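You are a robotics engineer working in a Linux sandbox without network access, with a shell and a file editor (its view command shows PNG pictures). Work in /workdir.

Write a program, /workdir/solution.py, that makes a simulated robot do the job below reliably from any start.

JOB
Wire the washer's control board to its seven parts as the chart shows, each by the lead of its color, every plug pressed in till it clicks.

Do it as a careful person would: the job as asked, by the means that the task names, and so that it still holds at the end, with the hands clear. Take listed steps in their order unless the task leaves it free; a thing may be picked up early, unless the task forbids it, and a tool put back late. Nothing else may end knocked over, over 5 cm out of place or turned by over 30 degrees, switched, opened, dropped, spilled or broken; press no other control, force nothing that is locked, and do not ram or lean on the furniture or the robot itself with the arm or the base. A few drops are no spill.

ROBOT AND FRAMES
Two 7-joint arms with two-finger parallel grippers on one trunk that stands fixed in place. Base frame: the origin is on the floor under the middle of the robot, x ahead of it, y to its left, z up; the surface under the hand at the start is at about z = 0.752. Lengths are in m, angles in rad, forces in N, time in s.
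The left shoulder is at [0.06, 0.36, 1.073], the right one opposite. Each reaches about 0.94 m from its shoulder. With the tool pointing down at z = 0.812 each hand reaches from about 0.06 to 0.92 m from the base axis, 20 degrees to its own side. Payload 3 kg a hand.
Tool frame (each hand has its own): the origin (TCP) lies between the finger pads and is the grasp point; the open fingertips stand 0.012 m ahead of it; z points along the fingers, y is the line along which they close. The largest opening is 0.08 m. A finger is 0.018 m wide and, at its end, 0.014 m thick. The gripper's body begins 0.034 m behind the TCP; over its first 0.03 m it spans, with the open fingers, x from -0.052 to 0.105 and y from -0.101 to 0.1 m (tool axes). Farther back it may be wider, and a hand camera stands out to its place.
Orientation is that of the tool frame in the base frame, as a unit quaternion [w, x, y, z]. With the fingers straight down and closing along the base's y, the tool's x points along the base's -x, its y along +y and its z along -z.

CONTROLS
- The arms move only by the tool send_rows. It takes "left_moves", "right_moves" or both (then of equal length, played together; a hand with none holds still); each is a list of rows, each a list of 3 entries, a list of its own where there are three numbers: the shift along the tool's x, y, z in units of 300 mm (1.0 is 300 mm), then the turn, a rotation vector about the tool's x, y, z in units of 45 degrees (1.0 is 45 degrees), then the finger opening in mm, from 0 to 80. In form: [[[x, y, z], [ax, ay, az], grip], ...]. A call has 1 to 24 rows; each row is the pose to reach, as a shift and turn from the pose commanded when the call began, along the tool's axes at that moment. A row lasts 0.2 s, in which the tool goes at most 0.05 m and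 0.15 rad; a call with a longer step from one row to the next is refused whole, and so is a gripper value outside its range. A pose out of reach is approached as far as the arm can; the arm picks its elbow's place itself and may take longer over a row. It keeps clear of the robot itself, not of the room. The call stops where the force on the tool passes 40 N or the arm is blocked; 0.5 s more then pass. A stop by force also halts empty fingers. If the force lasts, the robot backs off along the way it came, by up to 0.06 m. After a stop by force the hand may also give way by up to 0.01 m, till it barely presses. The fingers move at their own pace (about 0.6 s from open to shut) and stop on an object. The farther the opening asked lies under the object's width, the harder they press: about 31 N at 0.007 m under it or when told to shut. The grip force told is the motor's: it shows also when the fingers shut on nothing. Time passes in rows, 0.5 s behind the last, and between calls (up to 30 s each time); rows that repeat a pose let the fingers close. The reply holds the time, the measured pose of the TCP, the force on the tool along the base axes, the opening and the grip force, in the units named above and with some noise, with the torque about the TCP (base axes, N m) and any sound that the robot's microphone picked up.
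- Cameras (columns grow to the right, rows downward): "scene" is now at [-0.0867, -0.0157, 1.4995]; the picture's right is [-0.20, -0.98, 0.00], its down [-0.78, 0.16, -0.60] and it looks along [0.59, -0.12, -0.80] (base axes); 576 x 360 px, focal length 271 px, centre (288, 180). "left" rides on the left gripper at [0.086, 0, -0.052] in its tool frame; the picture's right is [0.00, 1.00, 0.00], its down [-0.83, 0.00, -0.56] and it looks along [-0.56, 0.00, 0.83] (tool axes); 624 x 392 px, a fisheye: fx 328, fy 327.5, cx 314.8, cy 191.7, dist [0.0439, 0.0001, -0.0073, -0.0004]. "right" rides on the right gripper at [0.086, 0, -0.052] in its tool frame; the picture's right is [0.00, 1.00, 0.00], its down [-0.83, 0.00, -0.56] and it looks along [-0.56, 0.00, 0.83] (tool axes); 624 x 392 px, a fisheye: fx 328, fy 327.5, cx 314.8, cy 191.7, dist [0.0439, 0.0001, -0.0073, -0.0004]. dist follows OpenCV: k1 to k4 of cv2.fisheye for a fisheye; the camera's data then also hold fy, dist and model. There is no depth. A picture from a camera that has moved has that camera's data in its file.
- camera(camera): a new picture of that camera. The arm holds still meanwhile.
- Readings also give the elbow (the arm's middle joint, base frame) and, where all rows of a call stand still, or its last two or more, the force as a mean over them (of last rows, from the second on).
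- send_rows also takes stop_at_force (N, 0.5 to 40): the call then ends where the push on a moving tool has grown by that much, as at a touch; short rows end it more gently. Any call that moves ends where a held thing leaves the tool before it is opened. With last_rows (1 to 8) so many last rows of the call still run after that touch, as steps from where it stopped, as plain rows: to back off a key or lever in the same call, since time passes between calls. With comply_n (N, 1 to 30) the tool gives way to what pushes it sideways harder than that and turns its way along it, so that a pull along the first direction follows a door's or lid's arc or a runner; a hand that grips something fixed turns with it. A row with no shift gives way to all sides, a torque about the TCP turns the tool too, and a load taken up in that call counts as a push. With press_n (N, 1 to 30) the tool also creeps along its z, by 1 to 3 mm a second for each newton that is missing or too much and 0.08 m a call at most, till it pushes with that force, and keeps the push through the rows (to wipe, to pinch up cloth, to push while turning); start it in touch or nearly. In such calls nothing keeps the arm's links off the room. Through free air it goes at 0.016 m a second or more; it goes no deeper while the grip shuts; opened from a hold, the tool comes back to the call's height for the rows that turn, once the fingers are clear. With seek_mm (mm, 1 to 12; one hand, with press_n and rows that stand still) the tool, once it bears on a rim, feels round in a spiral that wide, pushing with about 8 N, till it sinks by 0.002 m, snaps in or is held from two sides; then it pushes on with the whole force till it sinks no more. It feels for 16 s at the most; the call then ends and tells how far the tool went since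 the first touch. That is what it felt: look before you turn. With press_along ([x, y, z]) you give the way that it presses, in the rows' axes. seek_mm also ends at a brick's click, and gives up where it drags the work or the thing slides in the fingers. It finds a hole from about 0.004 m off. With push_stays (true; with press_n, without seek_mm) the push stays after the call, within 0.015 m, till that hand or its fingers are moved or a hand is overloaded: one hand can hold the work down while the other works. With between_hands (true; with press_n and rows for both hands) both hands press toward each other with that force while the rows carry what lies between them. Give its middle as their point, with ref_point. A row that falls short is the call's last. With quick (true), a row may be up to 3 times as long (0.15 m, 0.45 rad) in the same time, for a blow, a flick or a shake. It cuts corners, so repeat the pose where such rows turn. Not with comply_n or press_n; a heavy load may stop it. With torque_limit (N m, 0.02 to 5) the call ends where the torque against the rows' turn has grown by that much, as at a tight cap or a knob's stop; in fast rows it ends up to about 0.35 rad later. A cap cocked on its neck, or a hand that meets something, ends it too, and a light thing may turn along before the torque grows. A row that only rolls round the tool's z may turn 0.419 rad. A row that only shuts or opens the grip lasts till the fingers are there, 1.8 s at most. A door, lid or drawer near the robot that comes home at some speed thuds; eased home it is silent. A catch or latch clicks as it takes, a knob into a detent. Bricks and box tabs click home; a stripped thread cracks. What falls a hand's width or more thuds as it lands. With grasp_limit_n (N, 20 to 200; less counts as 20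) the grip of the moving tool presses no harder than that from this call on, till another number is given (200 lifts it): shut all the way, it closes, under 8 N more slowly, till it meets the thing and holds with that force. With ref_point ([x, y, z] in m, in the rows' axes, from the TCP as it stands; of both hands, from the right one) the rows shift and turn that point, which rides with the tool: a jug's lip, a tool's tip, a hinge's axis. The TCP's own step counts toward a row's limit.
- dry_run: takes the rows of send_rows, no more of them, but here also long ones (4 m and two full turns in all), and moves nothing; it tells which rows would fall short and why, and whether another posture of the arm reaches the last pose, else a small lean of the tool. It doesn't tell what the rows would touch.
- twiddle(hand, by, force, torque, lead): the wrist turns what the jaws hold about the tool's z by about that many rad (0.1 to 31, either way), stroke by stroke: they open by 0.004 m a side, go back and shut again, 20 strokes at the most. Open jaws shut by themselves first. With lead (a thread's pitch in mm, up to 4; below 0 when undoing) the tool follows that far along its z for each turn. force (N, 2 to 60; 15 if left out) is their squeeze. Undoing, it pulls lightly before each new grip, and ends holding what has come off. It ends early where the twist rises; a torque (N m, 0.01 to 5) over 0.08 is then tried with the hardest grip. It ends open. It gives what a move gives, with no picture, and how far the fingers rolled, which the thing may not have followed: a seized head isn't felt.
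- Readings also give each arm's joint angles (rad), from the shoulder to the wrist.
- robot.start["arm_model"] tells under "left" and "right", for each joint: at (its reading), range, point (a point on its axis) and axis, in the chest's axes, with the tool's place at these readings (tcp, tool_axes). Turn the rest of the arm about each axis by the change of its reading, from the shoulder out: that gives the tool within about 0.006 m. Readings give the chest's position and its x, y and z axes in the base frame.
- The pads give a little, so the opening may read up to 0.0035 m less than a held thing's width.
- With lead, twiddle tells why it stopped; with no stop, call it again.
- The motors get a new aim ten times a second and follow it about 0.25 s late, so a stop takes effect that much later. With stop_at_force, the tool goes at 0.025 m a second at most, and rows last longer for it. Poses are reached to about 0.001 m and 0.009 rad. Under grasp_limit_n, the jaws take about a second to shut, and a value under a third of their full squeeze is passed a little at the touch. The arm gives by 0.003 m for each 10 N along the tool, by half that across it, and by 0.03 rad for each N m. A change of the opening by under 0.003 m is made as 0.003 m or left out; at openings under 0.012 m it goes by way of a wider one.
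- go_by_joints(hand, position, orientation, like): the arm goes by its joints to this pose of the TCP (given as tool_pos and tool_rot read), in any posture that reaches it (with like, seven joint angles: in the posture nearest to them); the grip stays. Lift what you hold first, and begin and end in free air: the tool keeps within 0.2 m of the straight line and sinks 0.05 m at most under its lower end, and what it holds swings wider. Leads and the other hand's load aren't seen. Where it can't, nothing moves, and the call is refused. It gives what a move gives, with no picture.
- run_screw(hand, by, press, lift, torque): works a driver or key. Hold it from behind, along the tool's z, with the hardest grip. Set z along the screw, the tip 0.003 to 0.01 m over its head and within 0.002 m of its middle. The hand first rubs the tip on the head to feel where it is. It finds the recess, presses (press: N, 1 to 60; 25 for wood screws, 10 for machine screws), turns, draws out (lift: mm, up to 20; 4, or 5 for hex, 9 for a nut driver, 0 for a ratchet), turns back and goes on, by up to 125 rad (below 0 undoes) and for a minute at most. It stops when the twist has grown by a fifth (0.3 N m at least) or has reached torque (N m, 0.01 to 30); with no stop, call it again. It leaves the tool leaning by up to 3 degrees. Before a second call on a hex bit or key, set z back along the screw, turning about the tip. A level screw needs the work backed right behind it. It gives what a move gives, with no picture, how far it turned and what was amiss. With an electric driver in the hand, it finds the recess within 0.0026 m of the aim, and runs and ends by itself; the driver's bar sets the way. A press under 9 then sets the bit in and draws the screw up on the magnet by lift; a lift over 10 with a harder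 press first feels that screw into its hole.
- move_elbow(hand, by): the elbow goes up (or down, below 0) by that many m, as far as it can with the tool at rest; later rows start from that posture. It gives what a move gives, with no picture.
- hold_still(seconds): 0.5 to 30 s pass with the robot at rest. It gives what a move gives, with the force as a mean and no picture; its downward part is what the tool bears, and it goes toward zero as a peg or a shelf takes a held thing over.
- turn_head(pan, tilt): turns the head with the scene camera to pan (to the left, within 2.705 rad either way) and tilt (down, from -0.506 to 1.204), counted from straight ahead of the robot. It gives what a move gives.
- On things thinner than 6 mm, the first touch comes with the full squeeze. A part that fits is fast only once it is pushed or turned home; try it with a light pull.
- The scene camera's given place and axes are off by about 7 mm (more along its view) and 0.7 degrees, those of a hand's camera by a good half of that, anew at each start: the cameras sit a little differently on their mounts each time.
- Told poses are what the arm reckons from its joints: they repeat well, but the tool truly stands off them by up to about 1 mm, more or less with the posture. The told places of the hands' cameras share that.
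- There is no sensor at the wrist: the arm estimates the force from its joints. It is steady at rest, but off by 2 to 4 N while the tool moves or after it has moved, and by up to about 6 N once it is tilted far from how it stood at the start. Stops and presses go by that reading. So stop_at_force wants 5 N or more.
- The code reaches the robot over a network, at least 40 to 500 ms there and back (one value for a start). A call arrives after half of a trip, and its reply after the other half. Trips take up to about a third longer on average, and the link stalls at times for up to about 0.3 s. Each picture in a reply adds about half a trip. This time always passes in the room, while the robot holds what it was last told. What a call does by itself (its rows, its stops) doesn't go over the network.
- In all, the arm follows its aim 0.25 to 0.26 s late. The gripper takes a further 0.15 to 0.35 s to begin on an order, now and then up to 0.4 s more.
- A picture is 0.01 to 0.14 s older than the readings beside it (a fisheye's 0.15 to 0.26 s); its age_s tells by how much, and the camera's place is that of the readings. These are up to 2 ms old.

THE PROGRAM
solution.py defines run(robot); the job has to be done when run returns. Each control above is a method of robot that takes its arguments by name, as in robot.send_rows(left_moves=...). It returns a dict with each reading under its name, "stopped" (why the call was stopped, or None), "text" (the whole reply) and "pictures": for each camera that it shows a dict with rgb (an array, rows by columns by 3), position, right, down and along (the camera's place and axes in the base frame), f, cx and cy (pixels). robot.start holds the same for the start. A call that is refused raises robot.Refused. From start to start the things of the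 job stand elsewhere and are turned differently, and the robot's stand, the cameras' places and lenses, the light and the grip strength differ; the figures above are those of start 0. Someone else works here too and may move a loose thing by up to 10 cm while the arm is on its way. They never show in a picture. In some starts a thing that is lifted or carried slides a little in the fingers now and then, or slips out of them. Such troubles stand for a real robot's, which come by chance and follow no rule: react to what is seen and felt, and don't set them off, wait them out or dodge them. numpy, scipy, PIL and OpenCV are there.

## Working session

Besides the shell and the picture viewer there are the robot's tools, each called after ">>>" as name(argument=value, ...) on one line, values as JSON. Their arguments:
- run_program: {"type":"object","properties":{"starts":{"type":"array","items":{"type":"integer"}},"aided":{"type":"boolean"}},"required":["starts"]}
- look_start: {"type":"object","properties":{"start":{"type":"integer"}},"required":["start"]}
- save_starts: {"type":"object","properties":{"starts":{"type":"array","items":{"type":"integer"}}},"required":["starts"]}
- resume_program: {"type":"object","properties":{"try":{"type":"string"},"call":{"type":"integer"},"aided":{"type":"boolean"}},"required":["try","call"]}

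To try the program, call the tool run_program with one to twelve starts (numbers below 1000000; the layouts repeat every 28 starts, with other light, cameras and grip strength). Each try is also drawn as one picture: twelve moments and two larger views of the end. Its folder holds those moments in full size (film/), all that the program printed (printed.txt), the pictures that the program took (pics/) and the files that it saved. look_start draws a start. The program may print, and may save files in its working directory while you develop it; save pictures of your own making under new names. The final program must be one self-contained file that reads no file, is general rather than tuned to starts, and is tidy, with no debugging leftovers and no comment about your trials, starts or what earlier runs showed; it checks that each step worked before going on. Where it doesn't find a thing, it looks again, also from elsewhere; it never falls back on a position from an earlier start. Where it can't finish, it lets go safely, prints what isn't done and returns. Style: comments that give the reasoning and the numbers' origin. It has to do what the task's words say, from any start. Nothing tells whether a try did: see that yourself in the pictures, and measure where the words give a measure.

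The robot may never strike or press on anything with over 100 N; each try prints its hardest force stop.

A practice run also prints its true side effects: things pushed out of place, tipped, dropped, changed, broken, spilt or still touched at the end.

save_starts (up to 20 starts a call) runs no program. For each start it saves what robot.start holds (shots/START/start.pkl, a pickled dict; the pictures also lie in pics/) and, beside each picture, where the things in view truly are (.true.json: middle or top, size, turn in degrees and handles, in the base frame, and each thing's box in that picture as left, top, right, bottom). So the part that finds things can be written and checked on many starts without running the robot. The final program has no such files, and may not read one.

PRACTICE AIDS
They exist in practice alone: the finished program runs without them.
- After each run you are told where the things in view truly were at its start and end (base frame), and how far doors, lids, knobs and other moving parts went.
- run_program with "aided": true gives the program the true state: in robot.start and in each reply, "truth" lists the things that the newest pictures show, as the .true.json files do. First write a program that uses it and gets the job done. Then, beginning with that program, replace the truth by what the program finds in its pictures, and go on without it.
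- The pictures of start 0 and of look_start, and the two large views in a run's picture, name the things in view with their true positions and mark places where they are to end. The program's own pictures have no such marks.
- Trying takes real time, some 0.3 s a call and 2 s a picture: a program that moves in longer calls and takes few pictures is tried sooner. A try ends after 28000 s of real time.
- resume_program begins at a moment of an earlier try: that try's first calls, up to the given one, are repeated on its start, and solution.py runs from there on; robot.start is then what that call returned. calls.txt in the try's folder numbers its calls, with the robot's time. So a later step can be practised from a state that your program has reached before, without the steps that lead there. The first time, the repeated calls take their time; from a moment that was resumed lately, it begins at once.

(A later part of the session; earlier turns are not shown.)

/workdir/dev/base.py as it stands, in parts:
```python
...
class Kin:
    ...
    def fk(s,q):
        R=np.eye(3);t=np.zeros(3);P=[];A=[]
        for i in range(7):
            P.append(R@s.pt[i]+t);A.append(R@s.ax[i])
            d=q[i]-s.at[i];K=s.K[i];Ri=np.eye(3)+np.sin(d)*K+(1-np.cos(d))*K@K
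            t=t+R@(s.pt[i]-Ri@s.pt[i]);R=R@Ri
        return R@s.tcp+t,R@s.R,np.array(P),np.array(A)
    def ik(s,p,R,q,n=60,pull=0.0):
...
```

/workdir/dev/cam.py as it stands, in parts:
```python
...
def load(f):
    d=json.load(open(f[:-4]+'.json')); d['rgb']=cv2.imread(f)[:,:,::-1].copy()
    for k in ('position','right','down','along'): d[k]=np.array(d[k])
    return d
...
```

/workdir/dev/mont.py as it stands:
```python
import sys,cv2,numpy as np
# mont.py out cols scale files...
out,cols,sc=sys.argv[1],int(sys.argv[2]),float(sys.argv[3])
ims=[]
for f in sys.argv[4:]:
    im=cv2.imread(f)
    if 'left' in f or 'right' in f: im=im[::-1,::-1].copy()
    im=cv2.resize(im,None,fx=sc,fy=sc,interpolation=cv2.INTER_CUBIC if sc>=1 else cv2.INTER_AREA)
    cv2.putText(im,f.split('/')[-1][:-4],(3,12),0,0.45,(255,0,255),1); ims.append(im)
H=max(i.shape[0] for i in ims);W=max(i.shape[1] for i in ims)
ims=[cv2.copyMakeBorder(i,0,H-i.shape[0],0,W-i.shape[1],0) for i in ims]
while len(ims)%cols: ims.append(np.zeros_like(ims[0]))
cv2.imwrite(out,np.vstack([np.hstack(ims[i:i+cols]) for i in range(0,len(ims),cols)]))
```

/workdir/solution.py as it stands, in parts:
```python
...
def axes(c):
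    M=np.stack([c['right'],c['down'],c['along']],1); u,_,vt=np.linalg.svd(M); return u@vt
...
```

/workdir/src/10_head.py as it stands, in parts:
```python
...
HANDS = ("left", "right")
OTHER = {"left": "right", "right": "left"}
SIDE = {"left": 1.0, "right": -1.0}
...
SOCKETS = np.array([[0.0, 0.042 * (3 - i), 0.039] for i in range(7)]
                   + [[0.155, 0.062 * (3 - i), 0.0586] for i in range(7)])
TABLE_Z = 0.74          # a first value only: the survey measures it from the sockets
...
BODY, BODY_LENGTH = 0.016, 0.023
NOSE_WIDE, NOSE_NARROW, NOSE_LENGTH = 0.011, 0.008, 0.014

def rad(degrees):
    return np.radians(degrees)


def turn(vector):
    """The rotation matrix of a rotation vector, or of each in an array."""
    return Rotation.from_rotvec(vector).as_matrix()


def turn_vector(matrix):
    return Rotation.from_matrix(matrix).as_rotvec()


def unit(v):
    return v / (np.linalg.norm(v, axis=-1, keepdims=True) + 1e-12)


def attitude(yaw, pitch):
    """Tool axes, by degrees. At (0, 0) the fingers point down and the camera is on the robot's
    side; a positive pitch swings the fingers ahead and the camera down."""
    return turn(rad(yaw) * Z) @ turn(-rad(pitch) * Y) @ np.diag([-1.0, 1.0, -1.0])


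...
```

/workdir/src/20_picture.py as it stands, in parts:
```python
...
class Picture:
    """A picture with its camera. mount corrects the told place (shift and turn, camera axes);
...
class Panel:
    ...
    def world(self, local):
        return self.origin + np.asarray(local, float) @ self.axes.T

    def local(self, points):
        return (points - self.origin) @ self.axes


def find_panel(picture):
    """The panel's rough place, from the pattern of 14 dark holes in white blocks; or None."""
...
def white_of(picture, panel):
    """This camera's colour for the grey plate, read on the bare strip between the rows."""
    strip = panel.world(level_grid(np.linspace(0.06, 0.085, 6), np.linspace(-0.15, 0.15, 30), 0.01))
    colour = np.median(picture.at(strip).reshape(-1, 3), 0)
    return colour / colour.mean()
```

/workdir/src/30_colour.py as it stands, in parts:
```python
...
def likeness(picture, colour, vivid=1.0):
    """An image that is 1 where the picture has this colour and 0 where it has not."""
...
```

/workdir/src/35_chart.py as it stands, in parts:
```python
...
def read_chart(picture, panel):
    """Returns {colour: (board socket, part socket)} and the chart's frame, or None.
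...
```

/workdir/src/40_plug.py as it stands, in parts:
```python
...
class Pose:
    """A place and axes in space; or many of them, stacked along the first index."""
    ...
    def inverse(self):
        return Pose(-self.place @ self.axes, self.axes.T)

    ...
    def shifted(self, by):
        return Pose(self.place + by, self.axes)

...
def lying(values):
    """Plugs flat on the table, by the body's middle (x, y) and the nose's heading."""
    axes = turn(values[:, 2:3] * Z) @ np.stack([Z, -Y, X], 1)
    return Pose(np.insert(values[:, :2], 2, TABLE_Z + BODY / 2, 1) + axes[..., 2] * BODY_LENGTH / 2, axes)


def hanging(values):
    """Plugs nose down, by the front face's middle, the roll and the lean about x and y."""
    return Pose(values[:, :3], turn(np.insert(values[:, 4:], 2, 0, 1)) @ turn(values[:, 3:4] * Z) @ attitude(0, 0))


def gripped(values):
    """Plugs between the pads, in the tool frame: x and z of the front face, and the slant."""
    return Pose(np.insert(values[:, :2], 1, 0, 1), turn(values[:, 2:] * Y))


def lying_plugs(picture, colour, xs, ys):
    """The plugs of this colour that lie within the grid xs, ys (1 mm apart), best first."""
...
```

View /workdir/v/a.png

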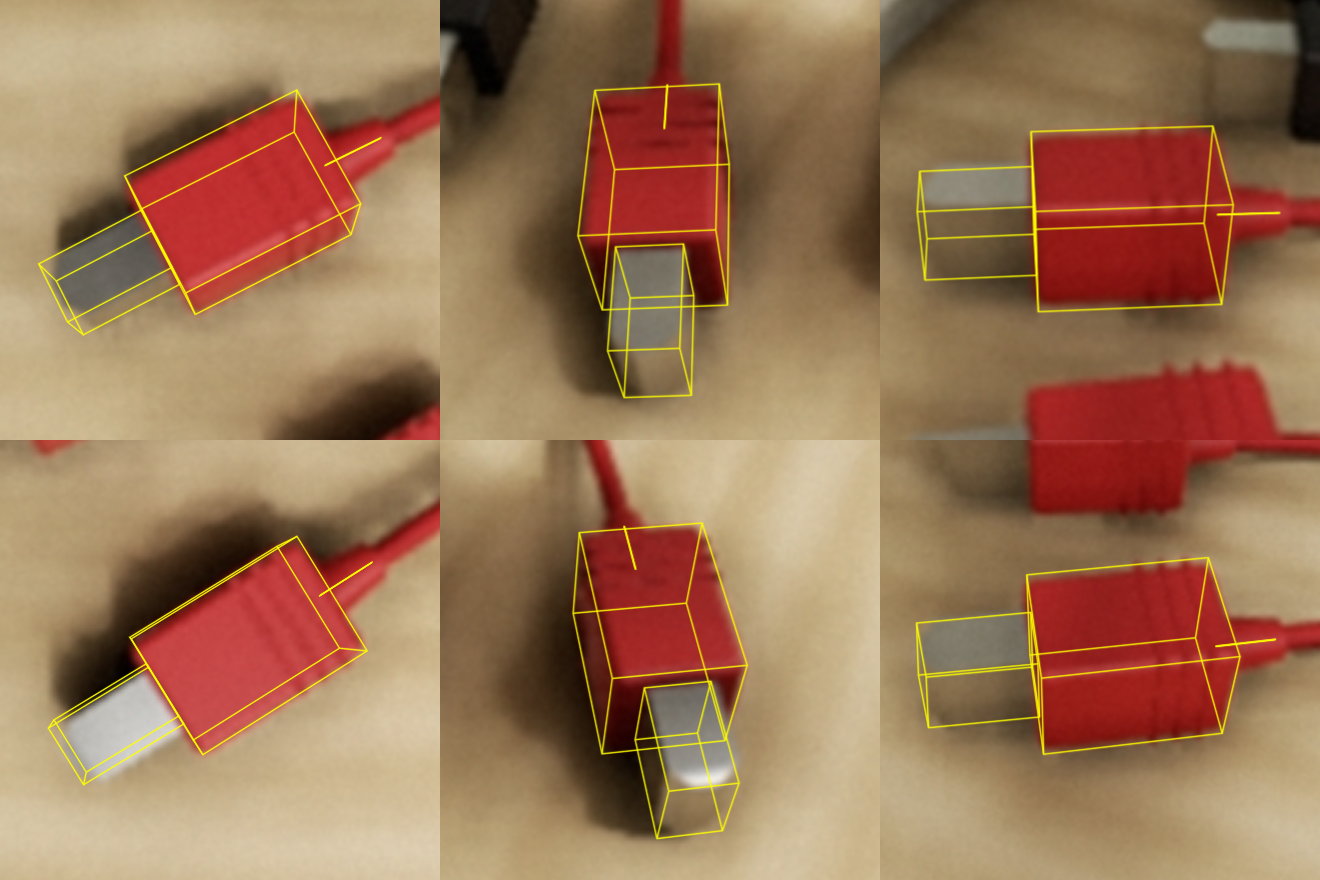

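```bash
cd /workdir && cat > dev/reach.py <<'E'
exec(open('dev/off.py').read())
ns={}; exec(open('dev/base.py').read(),ns)
st=pickle.load(open('shots/0/start.pkl','rb')); K={h:ns['Kin'](st,h) for h in HANDS}
Q0=np.array([0,-0.4,0,2.5,0,1,0.])
def chain(h,poses,q=None):
    "follow a Cartesian path from the home posture; margin (or -err) at each waypoint"
    k=K[h]; q=Q0.copy() if q is None else q; out=[]
    for p,R in poses:
        p0,R0=k.fk(q)[:2]; w=turn_vector(R@R0.T); n=int(max(np.linalg.norm(p-p0)/.08,np.linalg.norm(w)/.25))+1
        for t in np.arange(1,n+1)/n: q,e,m=k.ik(p0+(p-p0)*t,turn(w*t)@R0,q,6 if t<1 else 30,0.3)
        out.append(round(m,2) if e<.002 else -round(e,3))
    return out,q
E
cat > dev/t12.py <<'E'
exec(open('dev/reach.py').read())
print(K['left'].lim.T, K['right'].lim.T)
for px,py in [(.355,-.15),(.355,.05),(.605,-.15),(.605,.05)]:
  for h in HANDS:
    s=SIDE[h]; o=OTHER[h]
    V=np.array([np.clip(px+.07,.45,.55),py+s*.31,1.30])
    a,_=chain(h,[(V*[1,1,.85],attitude(s*90,-45)),(V,attitude(s*90,-45)),(V,attitude(s*90,-90))])
    RV=attitude(-s*90,-90)@turn(rad(90)*s*Z)
    H=V-Z*.31+Y*s*.03
    b,q=chain(o,[(V-Y*s*.15,RV),(V,RV),(V,attitude(-s*90,-90)),(V-Y*s*.15,RV),(H-Y*s*.1,attitude(s*90,55)),(H,attitude(s*90,55)),(H,attitude(s*45,55)),(H,attitude(s*135,55))])
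    print(px,py,h,a,b,(RV@X).round(1))
E
python3 dev/t12.py
```

```text
[[-2.8623 -1.7279 -2.8623  0.1047 -2.8623 -0.576  -3.6477]
 [ 2.8623  1.7279  2.8623  3.0369  2.8623  3.1241  2.0769]] [[-2.8623 -1.7279 -2.8623  0.1047 -2.8623 -0.576  -3.6477]
 [ 2.8623  1.7279  2.8623  3.0369  2.8623  3.1241  2.0769]]
0.355 -0.15 left [np.float64(0.5), np.float64(0.5), np.float64(0.6)] [np.float64(0.34), np.float64(0.26), np.float64(0.21), np.float64(0.39), np.float64(0.33), np.float64(-0.04), np.float64(-0.228), np.float64(-0.017)] [1. 0. 0.]
0.355 -0.15 right [np.float64(0.73), np.float64(0.92), np.float64(0.88)] [np.float64(0.02), np.float64(-0.106), np.float64(-0.036), np.float64(0.51), np.float64(0.68), np.float64(-0.005), np.float64(0.36), np.float64(-0.085)] [ 1. -0.  0.]
0.355 0.05 left [np.float64(0.58), np.float64(0.76), np.float64(0.79)] [np.float64(-0.004), np.float64(-0.05), np.float64(-0.052), np.float64(0.15), np.float64(0.59), np.float64(0.52), np.float64(0.66), np.float64(-0.004)] [1. 0. 0.]
0.355 0.05 right [np.float64(0.5), np.float64(0.62), np.float64(0.65)] [np.float64(0.14), np.float64(-0.171), np.float64(-0.171), np.float64(0.14), np.float64(-0.189), np.float64(-0.358), np.float64(-0.162), np.float64(-0.199)] [ 1. -0.  0.]
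0.605 -0.15 left [np.float64(0.79), np.float64(0.5), np.float64(0.89)] [np.float64(0.36), np.float64(0.19), np.float64(0.05), np.float64(0.42), np.float64(0.22), np.float64(-0.039), np.float64(-0.225), np.float64(-0.114)] [1. 0. 0.]
0.605 -0.15 right [np.float64(1.02), np.float64(0.88), np.float64(0.91)] [np.float64(-0.081), np.float64(-0.168), np.float64(-0.192), np.float64(0.52), np.float64(0.64), np.float64(-0.06), np.float64(-0.047), np.float64(-0.138)] [ 1. -0.  0.]
0.605 0.05 left [np.float64(0.87), np.float64(0.75), np.float64(0.9)] [np.float64(-0.114), np.float64(-0.091), np.float64(-0.084), np.float64(-0.112), np.float64(-0.154), np.float64(-0.113), np.float64(-0.294), np.float64(-0.281)] [1. 0. 0.]
0.605 0.05 right [np.float64(0.8), np.float64(0.62), np.float64(0.89)] [np.float64(0.31), np.float64(-0.103), np.float64(-0.131), np.float64(0.34), np.float64(-0.05), np.float64(-0.178), np.float64(-0.183), np.float64(-0.284)] [ 1. -0.  0.]
```

```bash
cd /workdir && cat > src/50_rig.py <<'E'


# ---------------------------------------------------------------------------- the robot

class Trouble(Exception):
    """A step did not work out. The caller looks at what the hands hold and goes on from there."""


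def between(start, end, share):
    swing = turn_vector(end.axes @ start.axes.T)
    return Pose(start.place + share * (end.place - start.place), turn(share * swing) @ start.axes)


def apart(a, b):
    return np.linalg.norm(a.place - b.place), np.linalg.norm(turn_vector(a.axes @ b.axes.T))


def row_to(start, pose, grip):
    step = start.inverse() @ pose
    return [(step.place / 0.3).tolist(), (turn_vector(step.axes) / rad(45)).tolist(), float(grip)]


class Rig:
    """The robot, with its newest readings and its cameras' corrections."""

    def __init__(self, robot):
        self.robot, self.reading = robot, robot.start
        self.grip = {hand: min(80.0, 1000 * self.width(hand)) for hand in HANDS}
        self.mount = {hand: np.zeros(6) for hand in HANDS}
        self.white = {hand: np.ones(3) for hand in HANDS}

    def call(self, control, **arguments):
        try:
            self.reading = getattr(self.robot, control)(**arguments)
        except self.robot.Refused as refusal:
            raise Trouble(f"{control} was refused: {refusal}")
        return self.reading

    def pose(self, hand):
        turned = Rotation.from_quat(np.roll(self.reading[hand + "_tool_rot"], -1))
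        return Pose(self.reading[hand + "_tool_pos"], turned.as_matrix())

    def width(self, hand):
        return self.reading[hand + "_grip_width"]

    def holds(self, hand):
        return self.grip[hand] == 0 and self.width(hand) > 0.006

    def look(self, hand):
        return Picture(self.robot.camera(camera=hand)["pictures"][hand], self.mount[hand], self.white[hand])

    def play(self, paths, step=0.045, **options):
        """Moves the hands together through their lists of poses; returns why it stopped, or None."""
        rows = {hand: [] for hand in paths}
        for leg in range(len(next(iter(paths.values())))):
            ends = {hand: (path[leg - 1] if leg else self.pose(hand), path[leg]) for hand, path in paths.items()}
            count = int(max(max(far / step, swing / 0.14) for far, swing in (apart(*e) for e in ends.values()))) + 1
            for hand in paths:
                rows[hand] += [between(*ends[hand], k / count) for k in range(1, count + 1)]
        for hand in paths:
            rows[hand].append(rows[hand][-1])       # lets the arm settle before a picture
        # 20 rows turn by less than half a turn, so each call's rotation vectors are unambiguous.
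        for first in range(0, len(rows[hand]), 20):
            moves = {hand + "_moves": [row_to(self.pose(hand), pose, self.grip[hand]) for pose in poses[first:first + 20]]
                     for hand, poses in rows.items()}
            if self.call("send_rows", **moves, **options)["stopped"]:
                return self.reading["stopped"]
            for hand, poses in rows.items():
                far, swing = apart(self.pose(hand), poses[first:first + 20][-1])
                if far > 0.004 or swing > 0.05:
                    return f"the {hand} hand fell short by {far:.3f} m and {swing:.2f} rad"
        return None

    def move(self, step=0.045, **paths):
        stopped = self.play(paths, step)
        if stopped:
            raise Trouble(stopped)

    def set_grip(self, hand, opening):
        self.grip[hand] = opening
        self.call("send_rows", **{hand + "_moves": [[[0, 0, 0], [0, 0, 0], opening]] * 2})
E
cat > dev/e6.py <<'E'
def run(robot):
    rig=Rig(robot)
    rig.move(left=[Pose([.42,.45,1.1],attitude(0,0))],right=[Pose([.42,-.45,1.1],attitude(0,0))])
    print(rig.reading['left_joint angles'],rig.reading['right_joint angles'])
    def dry(**paths):
        return robot.dry_run(**{h+'_moves':[row_to(rig.pose(h),p,30) for p in path] for h,path in paths.items()})
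    def show(o): print({k:v for k,v in o.items() if k not in('pictures',)})
    show(dry(left=[Pose([.5,.3,1.0],attitude(0,0))]))
    show(dry(left=[Pose([.5,.3,1.0],attitude(0,0)),Pose([.9,.3,.76],attitude(90,-45))]))
    show(dry(left=[Pose([.5,.3,1.0],attitude(90,0)),Pose([.5,.3,.76],attitude(140,-45))]))
    show(dry(left=[Pose([.5,.05,1.0],attitude(0,0))],right=[Pose([.5,-.05,1.0],attitude(0,0))]))
E
cat > dev/mk.sh <<'E'
#!/bin/bash
# mk.sh [extra files]: concatenates src/* (and the extra dev files) into solution.py
cd /workdir; cat src/*.py "$@" > solution.py; python3 -m py_compile solution.py && rm -rf __pycache__ && wc -l solution.py
E
chmod +x dev/mk.sh; dev/mk.sh dev/e6.py
```

```text
494 solution.py
```

>>> run_program(starts=[0])

```text
start 0: the program ran to its end; ended at 5 s after 5 calls; force stops 0; side effects: none; picture: runs/010_start0/film.png
truly, at the start (base frame, m): yellow lead middle [0.547, 0.31, 0.745]; yellow plug middle [0.547, 0.206, 0.748], turned -78.0 degrees; yellow plug middle [0.586, 0.215, 0.748], turned -138.0 degrees; red lead middle [0.578, -0.47, 0.743]; red plug middle [0.507, -0.392, 0.748], turned -65.0 degrees; red plug middle [0.544, -0.373, 0.748], turned -66.0 degrees; purple lead middle [0.377, -0.509, 0.743]; purple plug middle [0.342, -0.411, 0.748], turned -82.0 degrees; purple plug middle [0.383, -0.405, 0.748], turned -79.0 degrees; blue lead middle [0.355, 0.284, 0.743]; blue plug middle [0.365, 0.181, 0.748], turned -75.0 degrees; blue plug middle [0.405, 0.193, 0.748], turned -72.0 degrees; green lead middle [0.725, 0.278, 0.743]; green plug middle [0.656, 0.2, 0.748], turned -119.0 degrees; green plug middle [0.692, 0.179, 0.748], turned -123.0 degrees; orange lead middle [0.521, 0.31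, 0.744]
truly, at the end (base frame, m): yellow lead middle [0.547, 0.31, 0.745]; yellow plug middle [0.547, 0.206, 0.748], turned -78.0 degrees; yellow plug middle [0.586, 0.215, 0.748], turned -138.0 degrees; red lead middle [0.578, -0.47, 0.743]; red plug middle [0.507, -0.392, 0.748], turned -65.0 degrees; red plug middle [0.544, -0.373, 0.748], turned -66.0 degrees; purple lead middle [0.377, -0.509, 0.743]; purple plug middle [0.342, -0.411, 0.748], turned -82.0 degrees; purple plug middle [0.383, -0.405, 0.748], turned -79.0 degrees; blue lead middle [0.355, 0.284, 0.743]; blue plug middle [0.365, 0.181, 0.748], turned -75.0 degrees; blue plug middle [0.405, 0.193, 0.748], turned -72.0 degrees; green lead middle [0.725, 0.278, 0.743]; green plug middle [0.656, 0.2, 0.748], turned -119.0 degrees; green plug middle [0.692, 0.179, 0.748], turned -123.0 degrees; orange lead middle [0.521, 0.31, 0.744]
[-0.063, -0.585, -0.162, 2.553, -0.096, 1.168, -0.161] [-0.075, -0.581, -0.152, 2.552, -0.089, 1.168, -0.166]
{'stopped': None, 'text': 'every row is in reach', 'every row is in reach': ''}
{'stopped': None, 'text': 'left hand would fall short: row 2 (row 2: the arm is stretched; short by 0.072 m and 0.262 rad; no clear posture reaches the last pose from here)', 'left hand would fall short': 'row 2 (row 2: the arm is stretched; short by 0.072 m and 0.262 rad; no clear posture reaches the last pose from here)'}
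{'stopped': None, 'text': 'every row is in reach', 'every row is in reach': ''}
{'stopped': None, 'text': 'every row is in reach', 'every row is in reach': ''}
```

```bash
cd /workdir && cat > dev/e6.py <<'E'
import re
def run(robot):
    rig=Rig(robot)
    rig.move(left=[Pose([.42,.45,1.1],attitude(0,0))],right=[Pose([.42,-.45,1.1],attitude(0,0))])
    def dry(*path):
        t=robot.dry_run(left_moves=[row_to(rig.pose('left'),p,30) for p in path])['text']
        bad=[int(x) for x in re.findall(r'row (\d+):',t)]
        if 'every row' not in t and not bad: print(t)
        why.update(re.findall(r'row \d+: ([^;]*);',t))
        return ''.join('x' if k+1 in bad else '.' for k in range(len(path)))
    why=set()
    RV=attitude(90,-90)@turn(rad(-90)*Z); 
    if (RV@X)[0]>0: RV=attitude(90,-90)@turn(rad(90)*Z); print('plus')
    UP=attitude(90,-90)
    print('A: vise(pre,at,rolled,back) | catch yaw -15..-135 at pitch 55 | 50')
    for z in (1.22,1.3):
      for x in (.42,.5,.58):
        for y in (-.1,-.2,-.3,-.37):
            V=np.array([x,y,z]); H=V-Z*.31-Y*.05
            a=dry(Pose(V+Y*.15,RV),Pose(V,RV),Pose(V,UP),Pose(V+Y*.15,UP))
            c=''.join(dry(Pose(V+Y*.15,RV),Pose(H+Y*.15,attitude(-75,55)),Pose(H,attitude(a_,55)))[-1] for a_ in range(-15,-136,-20))
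            print(z,x,y,a,c)
    print('B: vise(upright, pre, at, rolled) holder(wait,-35,-90,upright)')
    for x in (.42,.55,.68):
        for y in (.24,.1,0,-.1,-.2,-.3):
            V=np.array([x,y,1.0]); U=Pose(V+[-.07,0,-.1],attitude(0,0))
            print(x,y,dry(U,Pose(V+Y*.15,RV),Pose(V,RV),Pose(V,UP)),dry(Pose(V+[0,.2,0],attitude(-75,55)),Pose(V+[0,.2,0],attitude(0,0)),Pose(V+[0,.2,-.1],attitude(90,-35)),Pose(V+Y*.03,attitude(90,-35)),Pose(V+Y*.03,UP),U))
    print(why)
E
dev/mk.sh dev/e6.py
```

```text
511 solution.py
```

>>> run_program(starts=[0])

```text
start 0: the program ran to its end; ended at 116 s after 229 calls; force stops 0; side effects: none; picture: runs/011_start0/film.png
truly, at the start (base frame, m): yellow lead middle [0.547, 0.31, 0.745]; yellow plug middle [0.547, 0.206, 0.748], turned -78.0 degrees; yellow plug middle [0.586, 0.215, 0.748], turned -138.0 degrees; red lead middle [0.578, -0.47, 0.743]; red plug middle [0.507, -0.392, 0.748], turned -65.0 degrees; red plug middle [0.544, -0.373, 0.748], turned -66.0 degrees; purple lead middle [0.377, -0.509, 0.743]; purple plug middle [0.342, -0.411, 0.748], turned -82.0 degrees; purple plug middle [0.383, -0.405, 0.748], turned -79.0 degrees; blue lead middle [0.355, 0.284, 0.743]; blue plug middle [0.365, 0.181, 0.748], turned -75.0 degrees; blue plug middle [0.405, 0.193, 0.748], turned -72.0 degrees; green lead middle [0.725, 0.278, 0.743]; green plug middle [0.656, 0.2, 0.748], turned -119.0 degrees; green plug middle [0.692, 0.179, 0.748], turned -123.0 degrees; orange lead middle [0.521, 0.31, 0.744]
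truly, at the end (base frame, m): yellow lead middle [0.547, 0.31, 0.745]; yellow plug middle [0.547, 0.206, 0.748], turned -78.0 degrees; yellow plug middle [0.586, 0.215, 0.748], turned -138.0 degrees; red lead middle [0.578, -0.47, 0.743]; red plug middle [0.507, -0.392, 0.748], turned -65.0 degrees; red plug middle [0.544, -0.373, 0.748], turned -66.0 degrees; purple lead middle [0.377, -0.509, 0.743]; purple plug middle [0.342, -0.411, 0.748], turned -82.0 degrees; purple plug middle [0.383, -0.405, 0.748], turned -79.0 degrees; blue lead middle [0.355, 0.284, 0.743]; blue plug middle [0.365, 0.181, 0.748], turned -75.0 degrees; blue plug middle [0.405, 0.193, 0.748], turned -72.0 degrees; green lead middle [0.725, 0.278, 0.743]; green plug middle [0.656, 0.2, 0.748], turned -119.0 degrees; green plug middle [0.692, 0.179, 0.748], turned -123.0 degrees; orange lead middle [0.521, 0.31, 0.744]
plus
A: vise(pre,at,rolled,back) | catch yaw -15..-135 at pitch 55 | 50
1.22 0.42 -0.1 .... .......
1.22 0.42 -0.2 .... .......
1.22 0.42 -0.3 .... .......
1.22 0.42 -0.37 ..x. ......x
1.22 0.5 -0.1 .... .......
1.22 0.5 -0.2 .... .......
1.22 0.5 -0.3 .... ......x
1.22 0.5 -0.37 .... .....xx
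1.22 0.58 -0.1 .... .......
1.22 0.58 -0.2 .... .......
1.22 0.58 -0.3 .... .....xx
1.22 0.58 -0.37 .... xxxxxxx
1.3 0.42 -0.1 .... .......
1.3 0.42 -0.2 .... .......
1.3 0.42 -0.3 ..x. xx.....
1.3 0.42 -0.37 .x.. xx....x
1.3 0.5 -0.1 .... .......
1.3 0.5 -0.2 .... .......
1.3 0.5 -0.3 .... ......x
1.3 0.5 -0.37 .... .....xx
1.3 0.58 -0.1 .... .......
1.3 0.58 -0.2 .... .......
1.3 0.58 -0.3 .... .....xx
1.3 0.58 -0.37 .... xx.xxxx
B: vise(upright, pre, at, rolled) holder(wait,-35,-90,upright)
0.42 0.24 .... ......
0.42 0.1 .... ......
0.42 0 .... ......
0.42 -0.1 .... ......
0.42 -0.2 .... ......
0.42 -0.3 .... ......
0.55 0.24 .... ......
0.55 0.1 .... ......
0.55 0 .... ......
0.55 -0.1 .... ......
0.55 -0.2 .... ......
0.55 -0.3 .... ......
0.68 0.24 .... ......
0.68 0.1 .... ......
0.68 0 .... ......
0.68 -0.1 .... ......
0.68 -0.2 .... ......
0.68 -0.3 x... ...x..
{'joint 6 at its end (1 is at the shoulder)', 'joint 7 at its end (1 is at the shoulder)', 'the arm is stretched', 'the arm would meet the other arm', 'joint 5, 6 at its end (1 is at the shoulder)'}
```

```bash
cd /workdir && python3 - <<'E'
import re
s=open('src/10_head.py').read()
s=s.replace("NOSE_WIDE, NOSE_NARROW, NOSE_LENGTH = 0.011, 0.008, 0.014","NOSE_WIDE, NOSE_NARROW, NOSE_LENGTH = 0.012, 0.008, 0.014")
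open('src/10_head.py','w').write(s)
s=open('src/50_rig.py').read()
s+='''
    def reaches(self, hand, path):
        rows = [row_to(self.pose(hand), pose, self.grip[hand]) for pose in path]
        try:
            return "fall short" not in self.robot.dry_run(**{hand + "_moves": rows})["text"]
        except self.robot.Refused:
            return False

    def view(self, hand, target, distance, yaw, pitch):
        """Points the hand's camera at target from that distance, and takes a picture."""
        axes = attitude(yaw, pitch)
        self.move(**{hand: [Pose(target - axes @ (CAMERA_PLACE + distance * CAMERA_AXIS), axes)]})
        return self.look(hand)

    def park(self, *hands):
        """Up and out to the hand's own side, where it is in nobody's way."""
        paths = {}
        for hand in hands:
            now, home = self.pose(hand), Pose([0.42, SIDE[hand] * 0.48, 1.12], attitude(0, 0))
            paths[hand] = [now.shifted(Z * max(0.0, 1.06 - now.place[2])), home]
        self.move(**paths)
        for hand in hands:
            # Rows let the elbow wander; from the usual posture all the work's poses are in reach.
            if np.abs(np.array(self.reading[hand + "_joint angles"]) - POSTURE).max() > 0.6:
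                self.call("go_by_joints", hand=hand, position=self.reading[hand + "_tool_pos"],
                          orientation=self.reading[hand + "_tool_rot"], like=POSTURE)
'''
s=s.replace('''class Trouble(''','''CAMERA_PLACE, CAMERA_AXIS = np.array([0.086, 0, -0.052]), np.array([-0.56, 0, 0.83])     # tool frame
POSTURE = [0.0, -0.5, 0.0, 2.5, 0.0, 1.15, 0.0]      # joint angles of a parked arm, the elbow up


class Trouble(''')
open('src/50_rig.py','w').write(s)
E
cat > src/60_job.py <<'E'


# ---------------------------------------------------------------------------- the job

def in_hand(slant, depth=0.016):
    """The parameters of gripped() for a plug whose front face lies that far beyond the TCP."""
    return np.array([depth * np.sin(rad(slant)), depth * np.cos(rad(slant)), rad(slant)])


def hand_for(plug, held):
    """The tool's pose in which a plug that is held like this has that pose."""
    return plug @ gripped(held[None]).first().inverse()


class Job:
    def __init__(self, robot):
        self.rig = Rig(robot)
        self.panel = self.chart = self.wiring = None
        self.held = {hand: None for hand in HANDS}      # how each hand holds its plug, as for gripped()
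        self.straight = {hand: False for hand in HANDS}
        self.seated = set()

    # ------------------------------------------------------------------------ the survey

    def survey(self):
        rig = self.rig
        rig.park(*HANDS)
        rough = find_panel(Picture(rig.robot.start["pictures"]["scene"]))
        views = {}
        for hand in HANDS:
            side = SIDE[hand]
            views[hand] = [rig.view(hand, rough.world([u, side * v, 0.045]), distance, rough.yaw + side * yaw, pitch)
                           for u, v, distance, yaw, pitch in
                           ((0.06, 0.14, 0.34, 0, -20), (0.06, 0.0, 0.26, 80, -45), (0.06, -0.08, 0.3, 0, -20),
                            (0.06, 0.05, 0.26, -70, -15), (0.02, 0.0, 0.18, 0, 0), (0.14, 0.1, 0.2, 0, 0))]
            rig.park(hand)
        self.panel, rig.mount, _ = calibrate(views, rough)
        rig.white = {hand: white_of(views[hand][2], self.panel) for hand in HANDS}
        for hand in HANDS:
            found = read_chart(rig.view(hand, self.panel.world([0.3, 0, 0.15]), 0.36, self.panel.yaw - SIDE[hand] * 10, 25), self.panel)
            rig.park(hand)
            if found:
                self.wiring, self.chart = found
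                return

    # ------------------------------------------------------------------------ taking a plug

    def on_bare_table(self, point):
        u, v, _ = self.panel.local(point)
        x, y, _ = self.chart.local(point)
        return not (-0.045 < u < 0.23 and abs(v) < 0.225) and not (-0.05 < x < 0.4 and abs(y) < 0.21) and u > -0.15

    def plugs_beside(self, hand, colours):
        side = SIDE[hand]
        picture = self.rig.view(hand, self.panel.world([0.08, side * 0.33, 0]), 0.42, 0, -25)
        x, y, _ = self.panel.origin
        xs, ys = x + np.arange(-0.16, 0.42, 0.001), y + side * np.arange(-0.02, 0.62, 0.001)
        return [(colour, values) for colour in colours for score, values in lying_plugs(picture, colour, xs, ys)
                if score > 0.45 and self.on_bare_table(np.r_[values[:2], TABLE_Z])]

    def pick(self, hand, colour, values):
        rig, held = self.rig, in_hand(45)
        grasp = hand_for(lying(values[None]).first(), held)
        rig.grip[hand] = 44
        rig.move(**{hand: [grasp.shifted(Z * 0.2), grasp.shifted(Z * 0.055)]})
        picture = rig.look(hand)
        plug, score, values = fit_plug([(picture, likeness(picture, colour))], lying, values, np.array([0.003, 0.003, 0.1]))
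        if score < 0.5:
            raise Trouble("the plug is no longer where it was")
        grasp = hand_for(plug, held)
        rig.grip[hand] = 26
        rig.move(**{hand: [grasp.shifted(Z * 0.04), grasp.shifted(Z * 0.022)]})
        rig.play({hand: [grasp]}, 0.005, stop_at_force=8)
        rig.set_grip(hand, 0)
        if not 0.0135 < rig.width(hand) < 0.0175:
            raise Trouble("the fingers did not close on the plug alone")
        self.held[hand], self.straight[hand] = held, False
        rig.move(0.03, **{hand: [grasp.shifted(Z * 0.36)]})

    def measure_held(self, hand, colour, cameras):
        tool = self.rig.pose(hand)
        pictures = [self.rig.look(camera) for camera in cameras]
        _, score, held = fit_plug([(p, likeness(p, colour)) for p in pictures], lambda values: tool @ gripped(values),
                                  self.held[hand], np.array([0.004, 0.004, 0.2]), trust=0.01)
        return held

    def straighten(self, hand, colour, tip):
        rig, vise, side = self.rig, OTHER[hand], SIDE[hand]
        plug = Pose(tip + side * NOSE_LENGTH * Y, attitude(side * 90, -90))
        level = Pose(tip, attitude(-side * 90, -90))
        upright = level @ Pose(np.zeros(3), turn(-side * rad(90) * Z))
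        rig.grip[vise] = 34
        rig.move(0.035, **{hand: [hand_for(plug, self.held[hand])], vise: [upright.shifted(-side * 0.2 * Y)]})
        rig.move(**{vise: [upright.shifted(-side * 0.045 * Y)]})
        self.measure_held(hand, colour, HANDS)
        rig.move(0.015, **{vise: [upright]})
        rig.set_grip(vise, 0)
        if not 0.005 < rig.width(vise) < 0.0128:
            raise Trouble("the nose was missed")
        rig.set_grip(hand, 32)
        jaws = upright if rig.width(vise) > 0.009 else level
        rig.move(**{hand: [hand_for(plug, in_hand(0))], vise: [jaws]})
        rig.set_grip(hand, 0)
        if not 0.0135 < rig.width(hand) < 0.0175:
            raise Trouble("the body was missed")
        self.held[hand], self.straight[hand] = in_hand(0), True
        rig.set_grip(vise, 34)
        rig.move(**{vise: [jaws.shifted(-side * 0.02 * Y), upright.shifted(-side * 0.045 * Y)]})
        self.measure_held(hand, colour, HANDS)
        rig.move(**{vise: [upright.shifted(-side * 0.16 * Y)]})

    def catch(self, hand, colour):
        rig, side = self.rig, SIDE[hand]
        guess = rig.pose(OTHER[hand]).place + [0, -side * 0.025, -0.3]
        rig.grip[hand] = 70
        rig.move(**{hand: [Pose(guess + [-0.03, side * 0.2, 0.1], attitude(-side * 50, 40))]})
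        pictures = [rig.view(hand, guess, 0.2, -side * yaw, 45) for yaw in (50, 90)]
        views = [(p, likeness(p, colour)) for p in pictures]
        span = np.arange(-0.07, 0.071, 0.003)
        places = guess + np.stack(np.meshgrid(span, span, span), -1).reshape(-1, 3)
        blobs = np.min([p.at(places, cv2.blur(like, (21, 27)) - 0.7 * cv2.blur(like, (61, 61))) for p, like in views], 0)
        start = np.r_[places[blobs.argmax()] - Z * BODY_LENGTH / 2, 0, 0, 0]
        spread = np.array([0.003, 0.003, 0.003, 0.3, 0.1, 0.1])
        _, score, values = max((fit_plug(views, hanging, start + [0, 0, 0, roll, 0, 0], spread) for roll in rad(np.array([0, 30, 60]))),
                               key=lambda fit: fit[1])
        if score < 0.4:
            raise Trouble("no plug hangs there")
        held = in_hand(52)
        for near in (0.05, None):
            values[3] = (values[3] + side * rad(70) + rad(45)) % rad(90) - rad(45) - side * rad(70)
            grasp = hand_for(hanging(values[None]).first(), held)
            if near:
                rig.move(**{hand: [grasp.shifted(-near * unit(grasp.axes[:, 2] * [1, 1, 0]))]})
                picture = rig.look(hand)
                views.append((picture, likeness(picture, colour)))
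                _, score, values = fit_plug(views, hanging, values, spread / 2)
        rig.grip[hand] = 40
        rig.move(0.015, **{hand: [grasp]})
        rig.look(hand)
        rig.set_grip(hand, 0)
        if not 0.0135 < rig.width(hand) < 0.0175:
            raise Trouble("the hanging plug was missed")
        self.held[hand], self.straight[hand] = held, False

    # ------------------------------------------------------------------------ plugging in

    def socket_of(self, hand, colour):
        """The part goes to the arm on its side, since the other may not reach it."""
        board, part = self.wiring[colour]
        return part if SIDE[hand] * (self.panel.sockets[part, 1] + 1e-6) > 0 else board

    def insert(self, hand, colour):
        rig, other, side = self.rig, OTHER[hand], SIDE[hand]
        socket = self.socket_of(hand, colour)
        mouth = self.panel.sockets[socket]
        home = hand_for(Pose(mouth, attitude(self.panel.yaw, 0)), self.held[hand])
        over = home.shifted(Z * (NOSE_LENGTH + 0.025))
        if rig.holds(other):
            wait = Pose(self.panel.world([0.075, SOCKETS[socket, 1] - side * 0.18, 0.18]), attitude(side * 90, 25))
            x, y, _ = rig.pose(hand).place
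            first = Pose([x, y + side * 0.08, 1.1], attitude(side * 90, -45))
            beside = Pose([x, y - side * 0.1, 1.02], wait.axes)
            high = Pose([*home.place[:2], 0.98], home.axes)
            rig.move(0.035, **{hand: [first, Pose(first.place - Z * 0.06, home.axes), high, over],
                               other: [beside, beside, wait.shifted(Z * 0.08), wait]})
        else:
            rig.move(0.035, **{hand: [Pose([*(home.place[:2] + rig.pose(hand).place[:2]) / 2, 0.96], home.axes), over.shifted(Z * 0.05), over]})
        self.measure_held(hand, colour, [hand])
        rig.move(0.02, **{hand: [home.shifted(Z * (NOSE_LENGTH + 0.005))]})
        rig.play({hand: [home]}, 0.003, stop_at_force=6)
        reply = rig.call("send_rows", **{hand + "_moves": [[[0, 0, 0], [0, 0, 0], 0]] * 8}, press_n=27, seek_mm=4)
        if "snap" not in str(reply.get("heard")):
            raise Trouble("no click")
        self.seated.add(socket)
        rig.set_grip(hand, 26)
        self.held[hand] = None
        rig.look(hand)
        rig.move(0.02, **{hand: [home.shifted(Z * 0.14)]})

    def wire(self, hand, colour, values):
        rig, other, side = self.rig, OTHER[hand], SIDE[hand]
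        self.pick(hand, colour, values)
        x, y, _ = self.panel.origin
        self.straighten(hand, colour, np.array([np.clip(x + 0.03, 0.48, 0.58), np.clip(y + side * 0.24, -0.27, 0.27), 1.28]))
        self.catch(other, colour)
        self.insert(hand, colour)
        socket = self.socket_of(hand, colour)
        tip = self.panel.world([0.075, SOCKETS[socket, 1] + side * 0.03, SOCKETS[socket, 2] + 0.22])
        rig.move(**{hand: [Pose(tip + [-0.02, side * 0.25, 0.04], attitude(0, 0))]})
        rig.move(0.035, **{other: [Pose(tip + [0, -side * 0.06, -0.02], attitude(0, 0))]})
        self.straighten(other, colour, tip)
        rig.park(hand)
        self.insert(other, colour)
        rig.park(other)
E
cat > dev/debug.py <<'E'

# ---- debug hooks (development builds only)
import time as _time, pickle as _pickle
_log=open('log.txt','w'); _T=[0.0]; _N=[0]; _fits=[]
np.set_printoptions(precision=4,suppress=True,linewidth=200)
def note(*a): print(f'{_T[0]:6.1f} #{_N[0]}',*a,file=_log,flush=True)
_call=Rig.call
def _c(self,control,**k):
    r=_call(self,control,**k); _T[0]=r['time']; _N[0]+=1
    f={h:np.round(r[h+'_wrist_force']) for h in HANDS}
    if r['stopped'] or r.get('heard') or control!='send_rows' or 'press_n' in k or max(np.linalg.norm(v) for v in f.values())>9:
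        note('  ',control,[x for x in k if x[-5:]=='moves'],'stopped:',r['stopped'],'heard:',r.get('heard'),f['left'],f['right'],[l for l in r['text'].split('\n') if not l.startswith(('left_','right_','chest','head','time','heard','stopped'))])
    return r
Rig.call=_c
_look=Rig.look; _reach=Rig.reaches
def _l(self,hand):
    p=_look(self,hand); _N[0]+=1; p.name=f'{_N[0]:03d}_{hand}'; p.cal=(self.mount[hand],self.white[hand]); return p
def _r(self,hand,path): _N[0]+=1; return _reach(self,hand,path)
Rig.look=_l; Rig.reaches=_r
_sg=Rig.set_grip
def _s(self,hand,o):
    _sg(self,hand,o)
    if o==0: note('   shut',hand,round(self.width(hand)*1000,1))
Rig.set_grip=_s
_fit=fit_plug
def fit_plug(views,poses,start,spread,*a,**k):
    P,sc,v=_fit(views,poses,start,spread,*a,**k)
    import sys; who=sys._getframe(1).f_code.co_name
    if who=='<genexpr>': who=sys._getframe(2).f_code.co_name
    if who not in('lying_plugs','<listcomp>'):
        note('   fit',who,[getattr(w[0],'name','') for w in views],round(sc,2),'start',np.round(start,4),'->',np.round(v,4))
        _fits.append(dict(who=who,views=[(w[0].name,w[0].cal) for w in views],place=P.place,axes=P.axes,score=sc,values=v,start=start,colour=_C[0]))
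        _pickle.dump(_fits,open('fits.pkl','wb'))
    return P,sc,v
_C=[None]
def _wrap(name):
    f=getattr(Job,name)
    def g(self,*a,**k):
        note(name,*[x for x in a if isinstance(x,(str,int,np.ndarray))])
        for x in a:
            if isinstance(x,str) and x in COLOURS: _C[0]=x
        try: return f(self,*a,**k)
        except Trouble as t: note(' TROUBLE in',name,':',t); raise
    setattr(Job,name,g)
for _n in ('survey','pick','shift','straighten','catch','insert','unplug','wire','inspect','let_go'):
    if hasattr(Job,_n): _wrap(_n)
_cal=calibrate
def calibrate(*a):
    r=_cal(*a); note('calibrate',r and (r[0].values,r[2])); return r
E
cat > dev/e7.py <<'E'
def run(robot):
    job=Job(robot); job.survey(); note(job.wiring)
    try:
        for hand in ('right','left'):
            pl=job.plugs_beside(hand,COLOURS); note(pl)
            c,v=min(pl,key=lambda p:abs(p[1][0]-.5))
            job.wire(hand,c,v)
    except Trouble as t:
        print('Trouble',t)
        for c in ('scene','left','right'): robot.camera(camera=c)
E
dev/mk.sh dev/debug.py dev/e7.py
```

```text
766 solution.py
```

>>> run_program(starts=[0,4])

```text
start 0: the program crashed; ended at 57 s after 27 calls; force stops 0; side effects: none; picture: runs/012_start0/film.png
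truly, at the start (base frame, m): yellow lead middle [0.547, 0.31, 0.745]; yellow plug middle [0.547, 0.206, 0.748], turned -78.0 degrees; yellow plug middle [0.586, 0.215, 0.748], turned -138.0 degrees; red lead middle [0.578, -0.47, 0.743]; red plug middle [0.507, -0.392, 0.748], turned -65.0 degrees; red plug middle [0.544, -0.373, 0.748], turned -66.0 degrees; purple lead middle [0.377, -0.509, 0.743]; purple plug middle [0.342, -0.411, 0.748], turned -82.0 degrees; purple plug middle [0.383, -0.405, 0.748], turned -79.0 degrees; blue lead middle [0.355, 0.284, 0.743]; blue plug middle [0.365, 0.181, 0.748], turned -75.0 degrees; blue plug middle [0.405, 0.193, 0.748], turned -72.0 degrees; green lead middle [0.725, 0.278, 0.743]; green plug middle [0.656, 0.2, 0.748], turned -119.0 degrees; green plug middle [0.692, 0.179, 0.748], turned -123.0 degrees; orange lead middle [0.521, 0.31, 0.744]
truly, at the end (base frame, m): yellow lead middle [0.547, 0.31, 0.745]; yellow plug middle [0.547, 0.206, 0.748], turned -78.0 degrees; yellow plug middle [0.586, 0.215, 0.748], turned -138.0 degrees; red lead middle [0.578, -0.47, 0.743]; red plug middle [0.507, -0.392, 0.748], turned -65.0 degrees; red plug middle [0.544, -0.373, 0.748], turned -66.0 degrees; purple lead middle [0.377, -0.509, 0.743]; purple plug middle [0.342, -0.411, 0.748], turned -82.0 degrees; purple plug middle [0.383, -0.405, 0.748], turned -79.0 degrees; blue lead middle [0.355, 0.284, 0.743]; blue plug middle [0.365, 0.181, 0.748], turned -75.0 degrees; blue plug middle [0.405, 0.193, 0.748], turned -72.0 degrees; green lead middle [0.725, 0.278, 0.743]; green plug middle [0.656, 0.2, 0.748], turned -119.0 degrees; green plug middle [0.692, 0.179, 0.748], turned -123.0 degrees; orange lead middle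 [0.521, 0.31, 0.744]
Traceback (most recent call last):
  File "solution.py", line 758, in run
    job=Job(robot); job.survey(); note(job.wiring)
                    ~~~~~~~~~~^^
  File "solution.py", line 749, in g
    try: return f(self,*a,**k)
                ~^^^^^^^^^^^^^
  File "solution.py", line 550, in survey
    self.panel, rig.mount, _ = calibrate(views, rough)
    ^^^^^^^^^^^^^^^^^^^^^^^^
TypeError: cannot unpack non-iterable NoneType object

start 4: the program ran to its end; ended at 92 s after 49 calls; force stops 0; side effects: wb black lead b is still touched; wb black lead is still touched; picture: runs/012_start4/film.png
truly, at the start (base frame, m): yellow lead middle [0.461, 0.43, 0.743]; yellow plug middle [0.442, 0.328, 0.748], turned -88.0 degrees; yellow plug middle [0.484, 0.329, 0.748], turned -86.0 degrees; red lead middle [0.39, -0.33, 0.743]; red plug middle [0.386, -0.226, 0.748], turned -101.0 degrees; red plug middle [0.427, -0.232, 0.748], turned -103.0 degrees; purple lead middle [0.309, -0.33, 0.743]; purple plug middle [0.295, -0.228, 0.748], turned -94.0 degrees; purple plug middle [0.337, -0.23, 0.748], turned -91.0 degrees; blue lead middle [0.324, 0.434, 0.744]; blue plug middle [0.265, 0.35, 0.748], turned -146.0 degrees; blue plug middle [0.303, 0.332, 0.748], turned -129.0 degrees; green lead middle [0.58, 0.415, 0.743]; green plug middle [0.532, 0.323, 0.748], turned -104.0 degrees; green plug middle [0.573, 0.311, 0.748], turned -108.0 degrees; orange lead middle [0.367, 0.438, 0.744]
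truly, at the end (base frame, m): yellow lead middle [0.461, 0.43, 0.743]; yellow plug middle [0.442, 0.328, 0.748], turned -88.0 degrees; yellow plug middle [0.484, 0.329, 0.748], turned -86.0 degrees; red lead middle [0.39, -0.33, 0.743]; red plug middle [0.386, -0.226, 0.748], turned -101.0 degrees; red plug middle [0.427, -0.232, 0.748], turned -103.0 degrees; purple lead middle [0.309, -0.33, 0.743]; purple plug middle [0.295, -0.228, 0.748], turned -94.0 degrees; purple plug middle [0.337, -0.23, 0.748], turned -91.0 degrees; blue lead middle [0.324, 0.434, 0.744]; blue plug middle [0.265, 0.35, 0.748], turned -146.0 degrees; blue plug middle [0.303, 0.332, 0.748], turned -129.0 degrees; green lead middle [0.58, 0.415, 0.743]; green plug middle [0.532, 0.323, 0.748], turned -104.0 degrees; green plug middle [0.573, 0.311, 0.748], turned -108.0 degrees; orange lead middle [0.367, 0.438, 0.744]
Trouble the right hand fell short by 0.007 m and 0.01 rad
```

```bash
cd /workdir && ls runs/012_start4; cut -c1-260 runs/012_start4/log.txt; cat runs/012_start0/log.txt;  python3 dev/mont.py v/a.png 4 0.6 $(ls runs/012_start0/pics/*.png | tail -n +3)
```

```text
calls.txt
film
film.png
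fits.pkl
log.txt
pics
printed.txt
solution.py
   0.0 #0 survey
  48.4 #27 calibrate (array([ 0.3549,  0.0497,  0.7399, -0.0001]), np.float64(0.2114077497698504))
  55.6 #30 {'red': (2, 8), 'orange': (3, 12), 'yellow': (1, 7), 'green': (6, 11), 'blue': (4, 10), 'purple': (0, 9), 'black': (5, 13)}
  57.7 #32 [('red', array([ 0.3842, -0.233 ,  1.4185])), ('red', array([ 0.4259, -0.2395,  1.4094])), ('purple', array([ 0.3356, -0.2377,  1.5064])), ('purple', array([ 0.2937, -0.2347,  1.5316])), ('black', array([ 0.462 , -0.2941,  1.5337])), ('black', array
  57.7 #32 wire right black [ 0.5028 -0.2954  1.5779]
  57.7 #32 pick right black [ 0.5028 -0.2954  1.5779]
  66.8 #34    fit pick ['034_right'] 0.82 start [ 0.5028 -0.2954  1.5779] -> [ 0.5041 -0.2953  1.5287]
  70.6 #36    send_rows ['right_moves'] stopped: stopped in row 6 (right hand): the force on the tool changed by as much as was asked; the commanded pose now lies on the row's line, as far along as the tool got heard: None [-0. -2.  0.] [-1.  3. -0.] ["right j
  72.2 #37    shut right 15.9
  75.5 #38 straighten right black [ 0.48   -0.1903  1.28  ]
  81.3 #42    fit measure_held ['041_left', '042_right'] 0.52 start [0.0113 0.0113 0.7854] -> [0.0062 0.0167 0.7445]
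  85.8 #44    send_rows ['left_moves'] stopped: None heard: None [ -1.  -2. -10.] [-0.  5.  8.] ["left joints allow a turn about the tool's z of: [3.142, -2.443]"]
  85.8 #44    shut left 10.8
  90.4 #46  TROUBLE in straighten : the right hand fell short by 0.007 m and 0.01 rad
  90.4 #46  TROUBLE in wire : the right hand fell short by 0.007 m and 0.01 rad
   0.0 #0 survey
  56.8 #27 calibrate None
```

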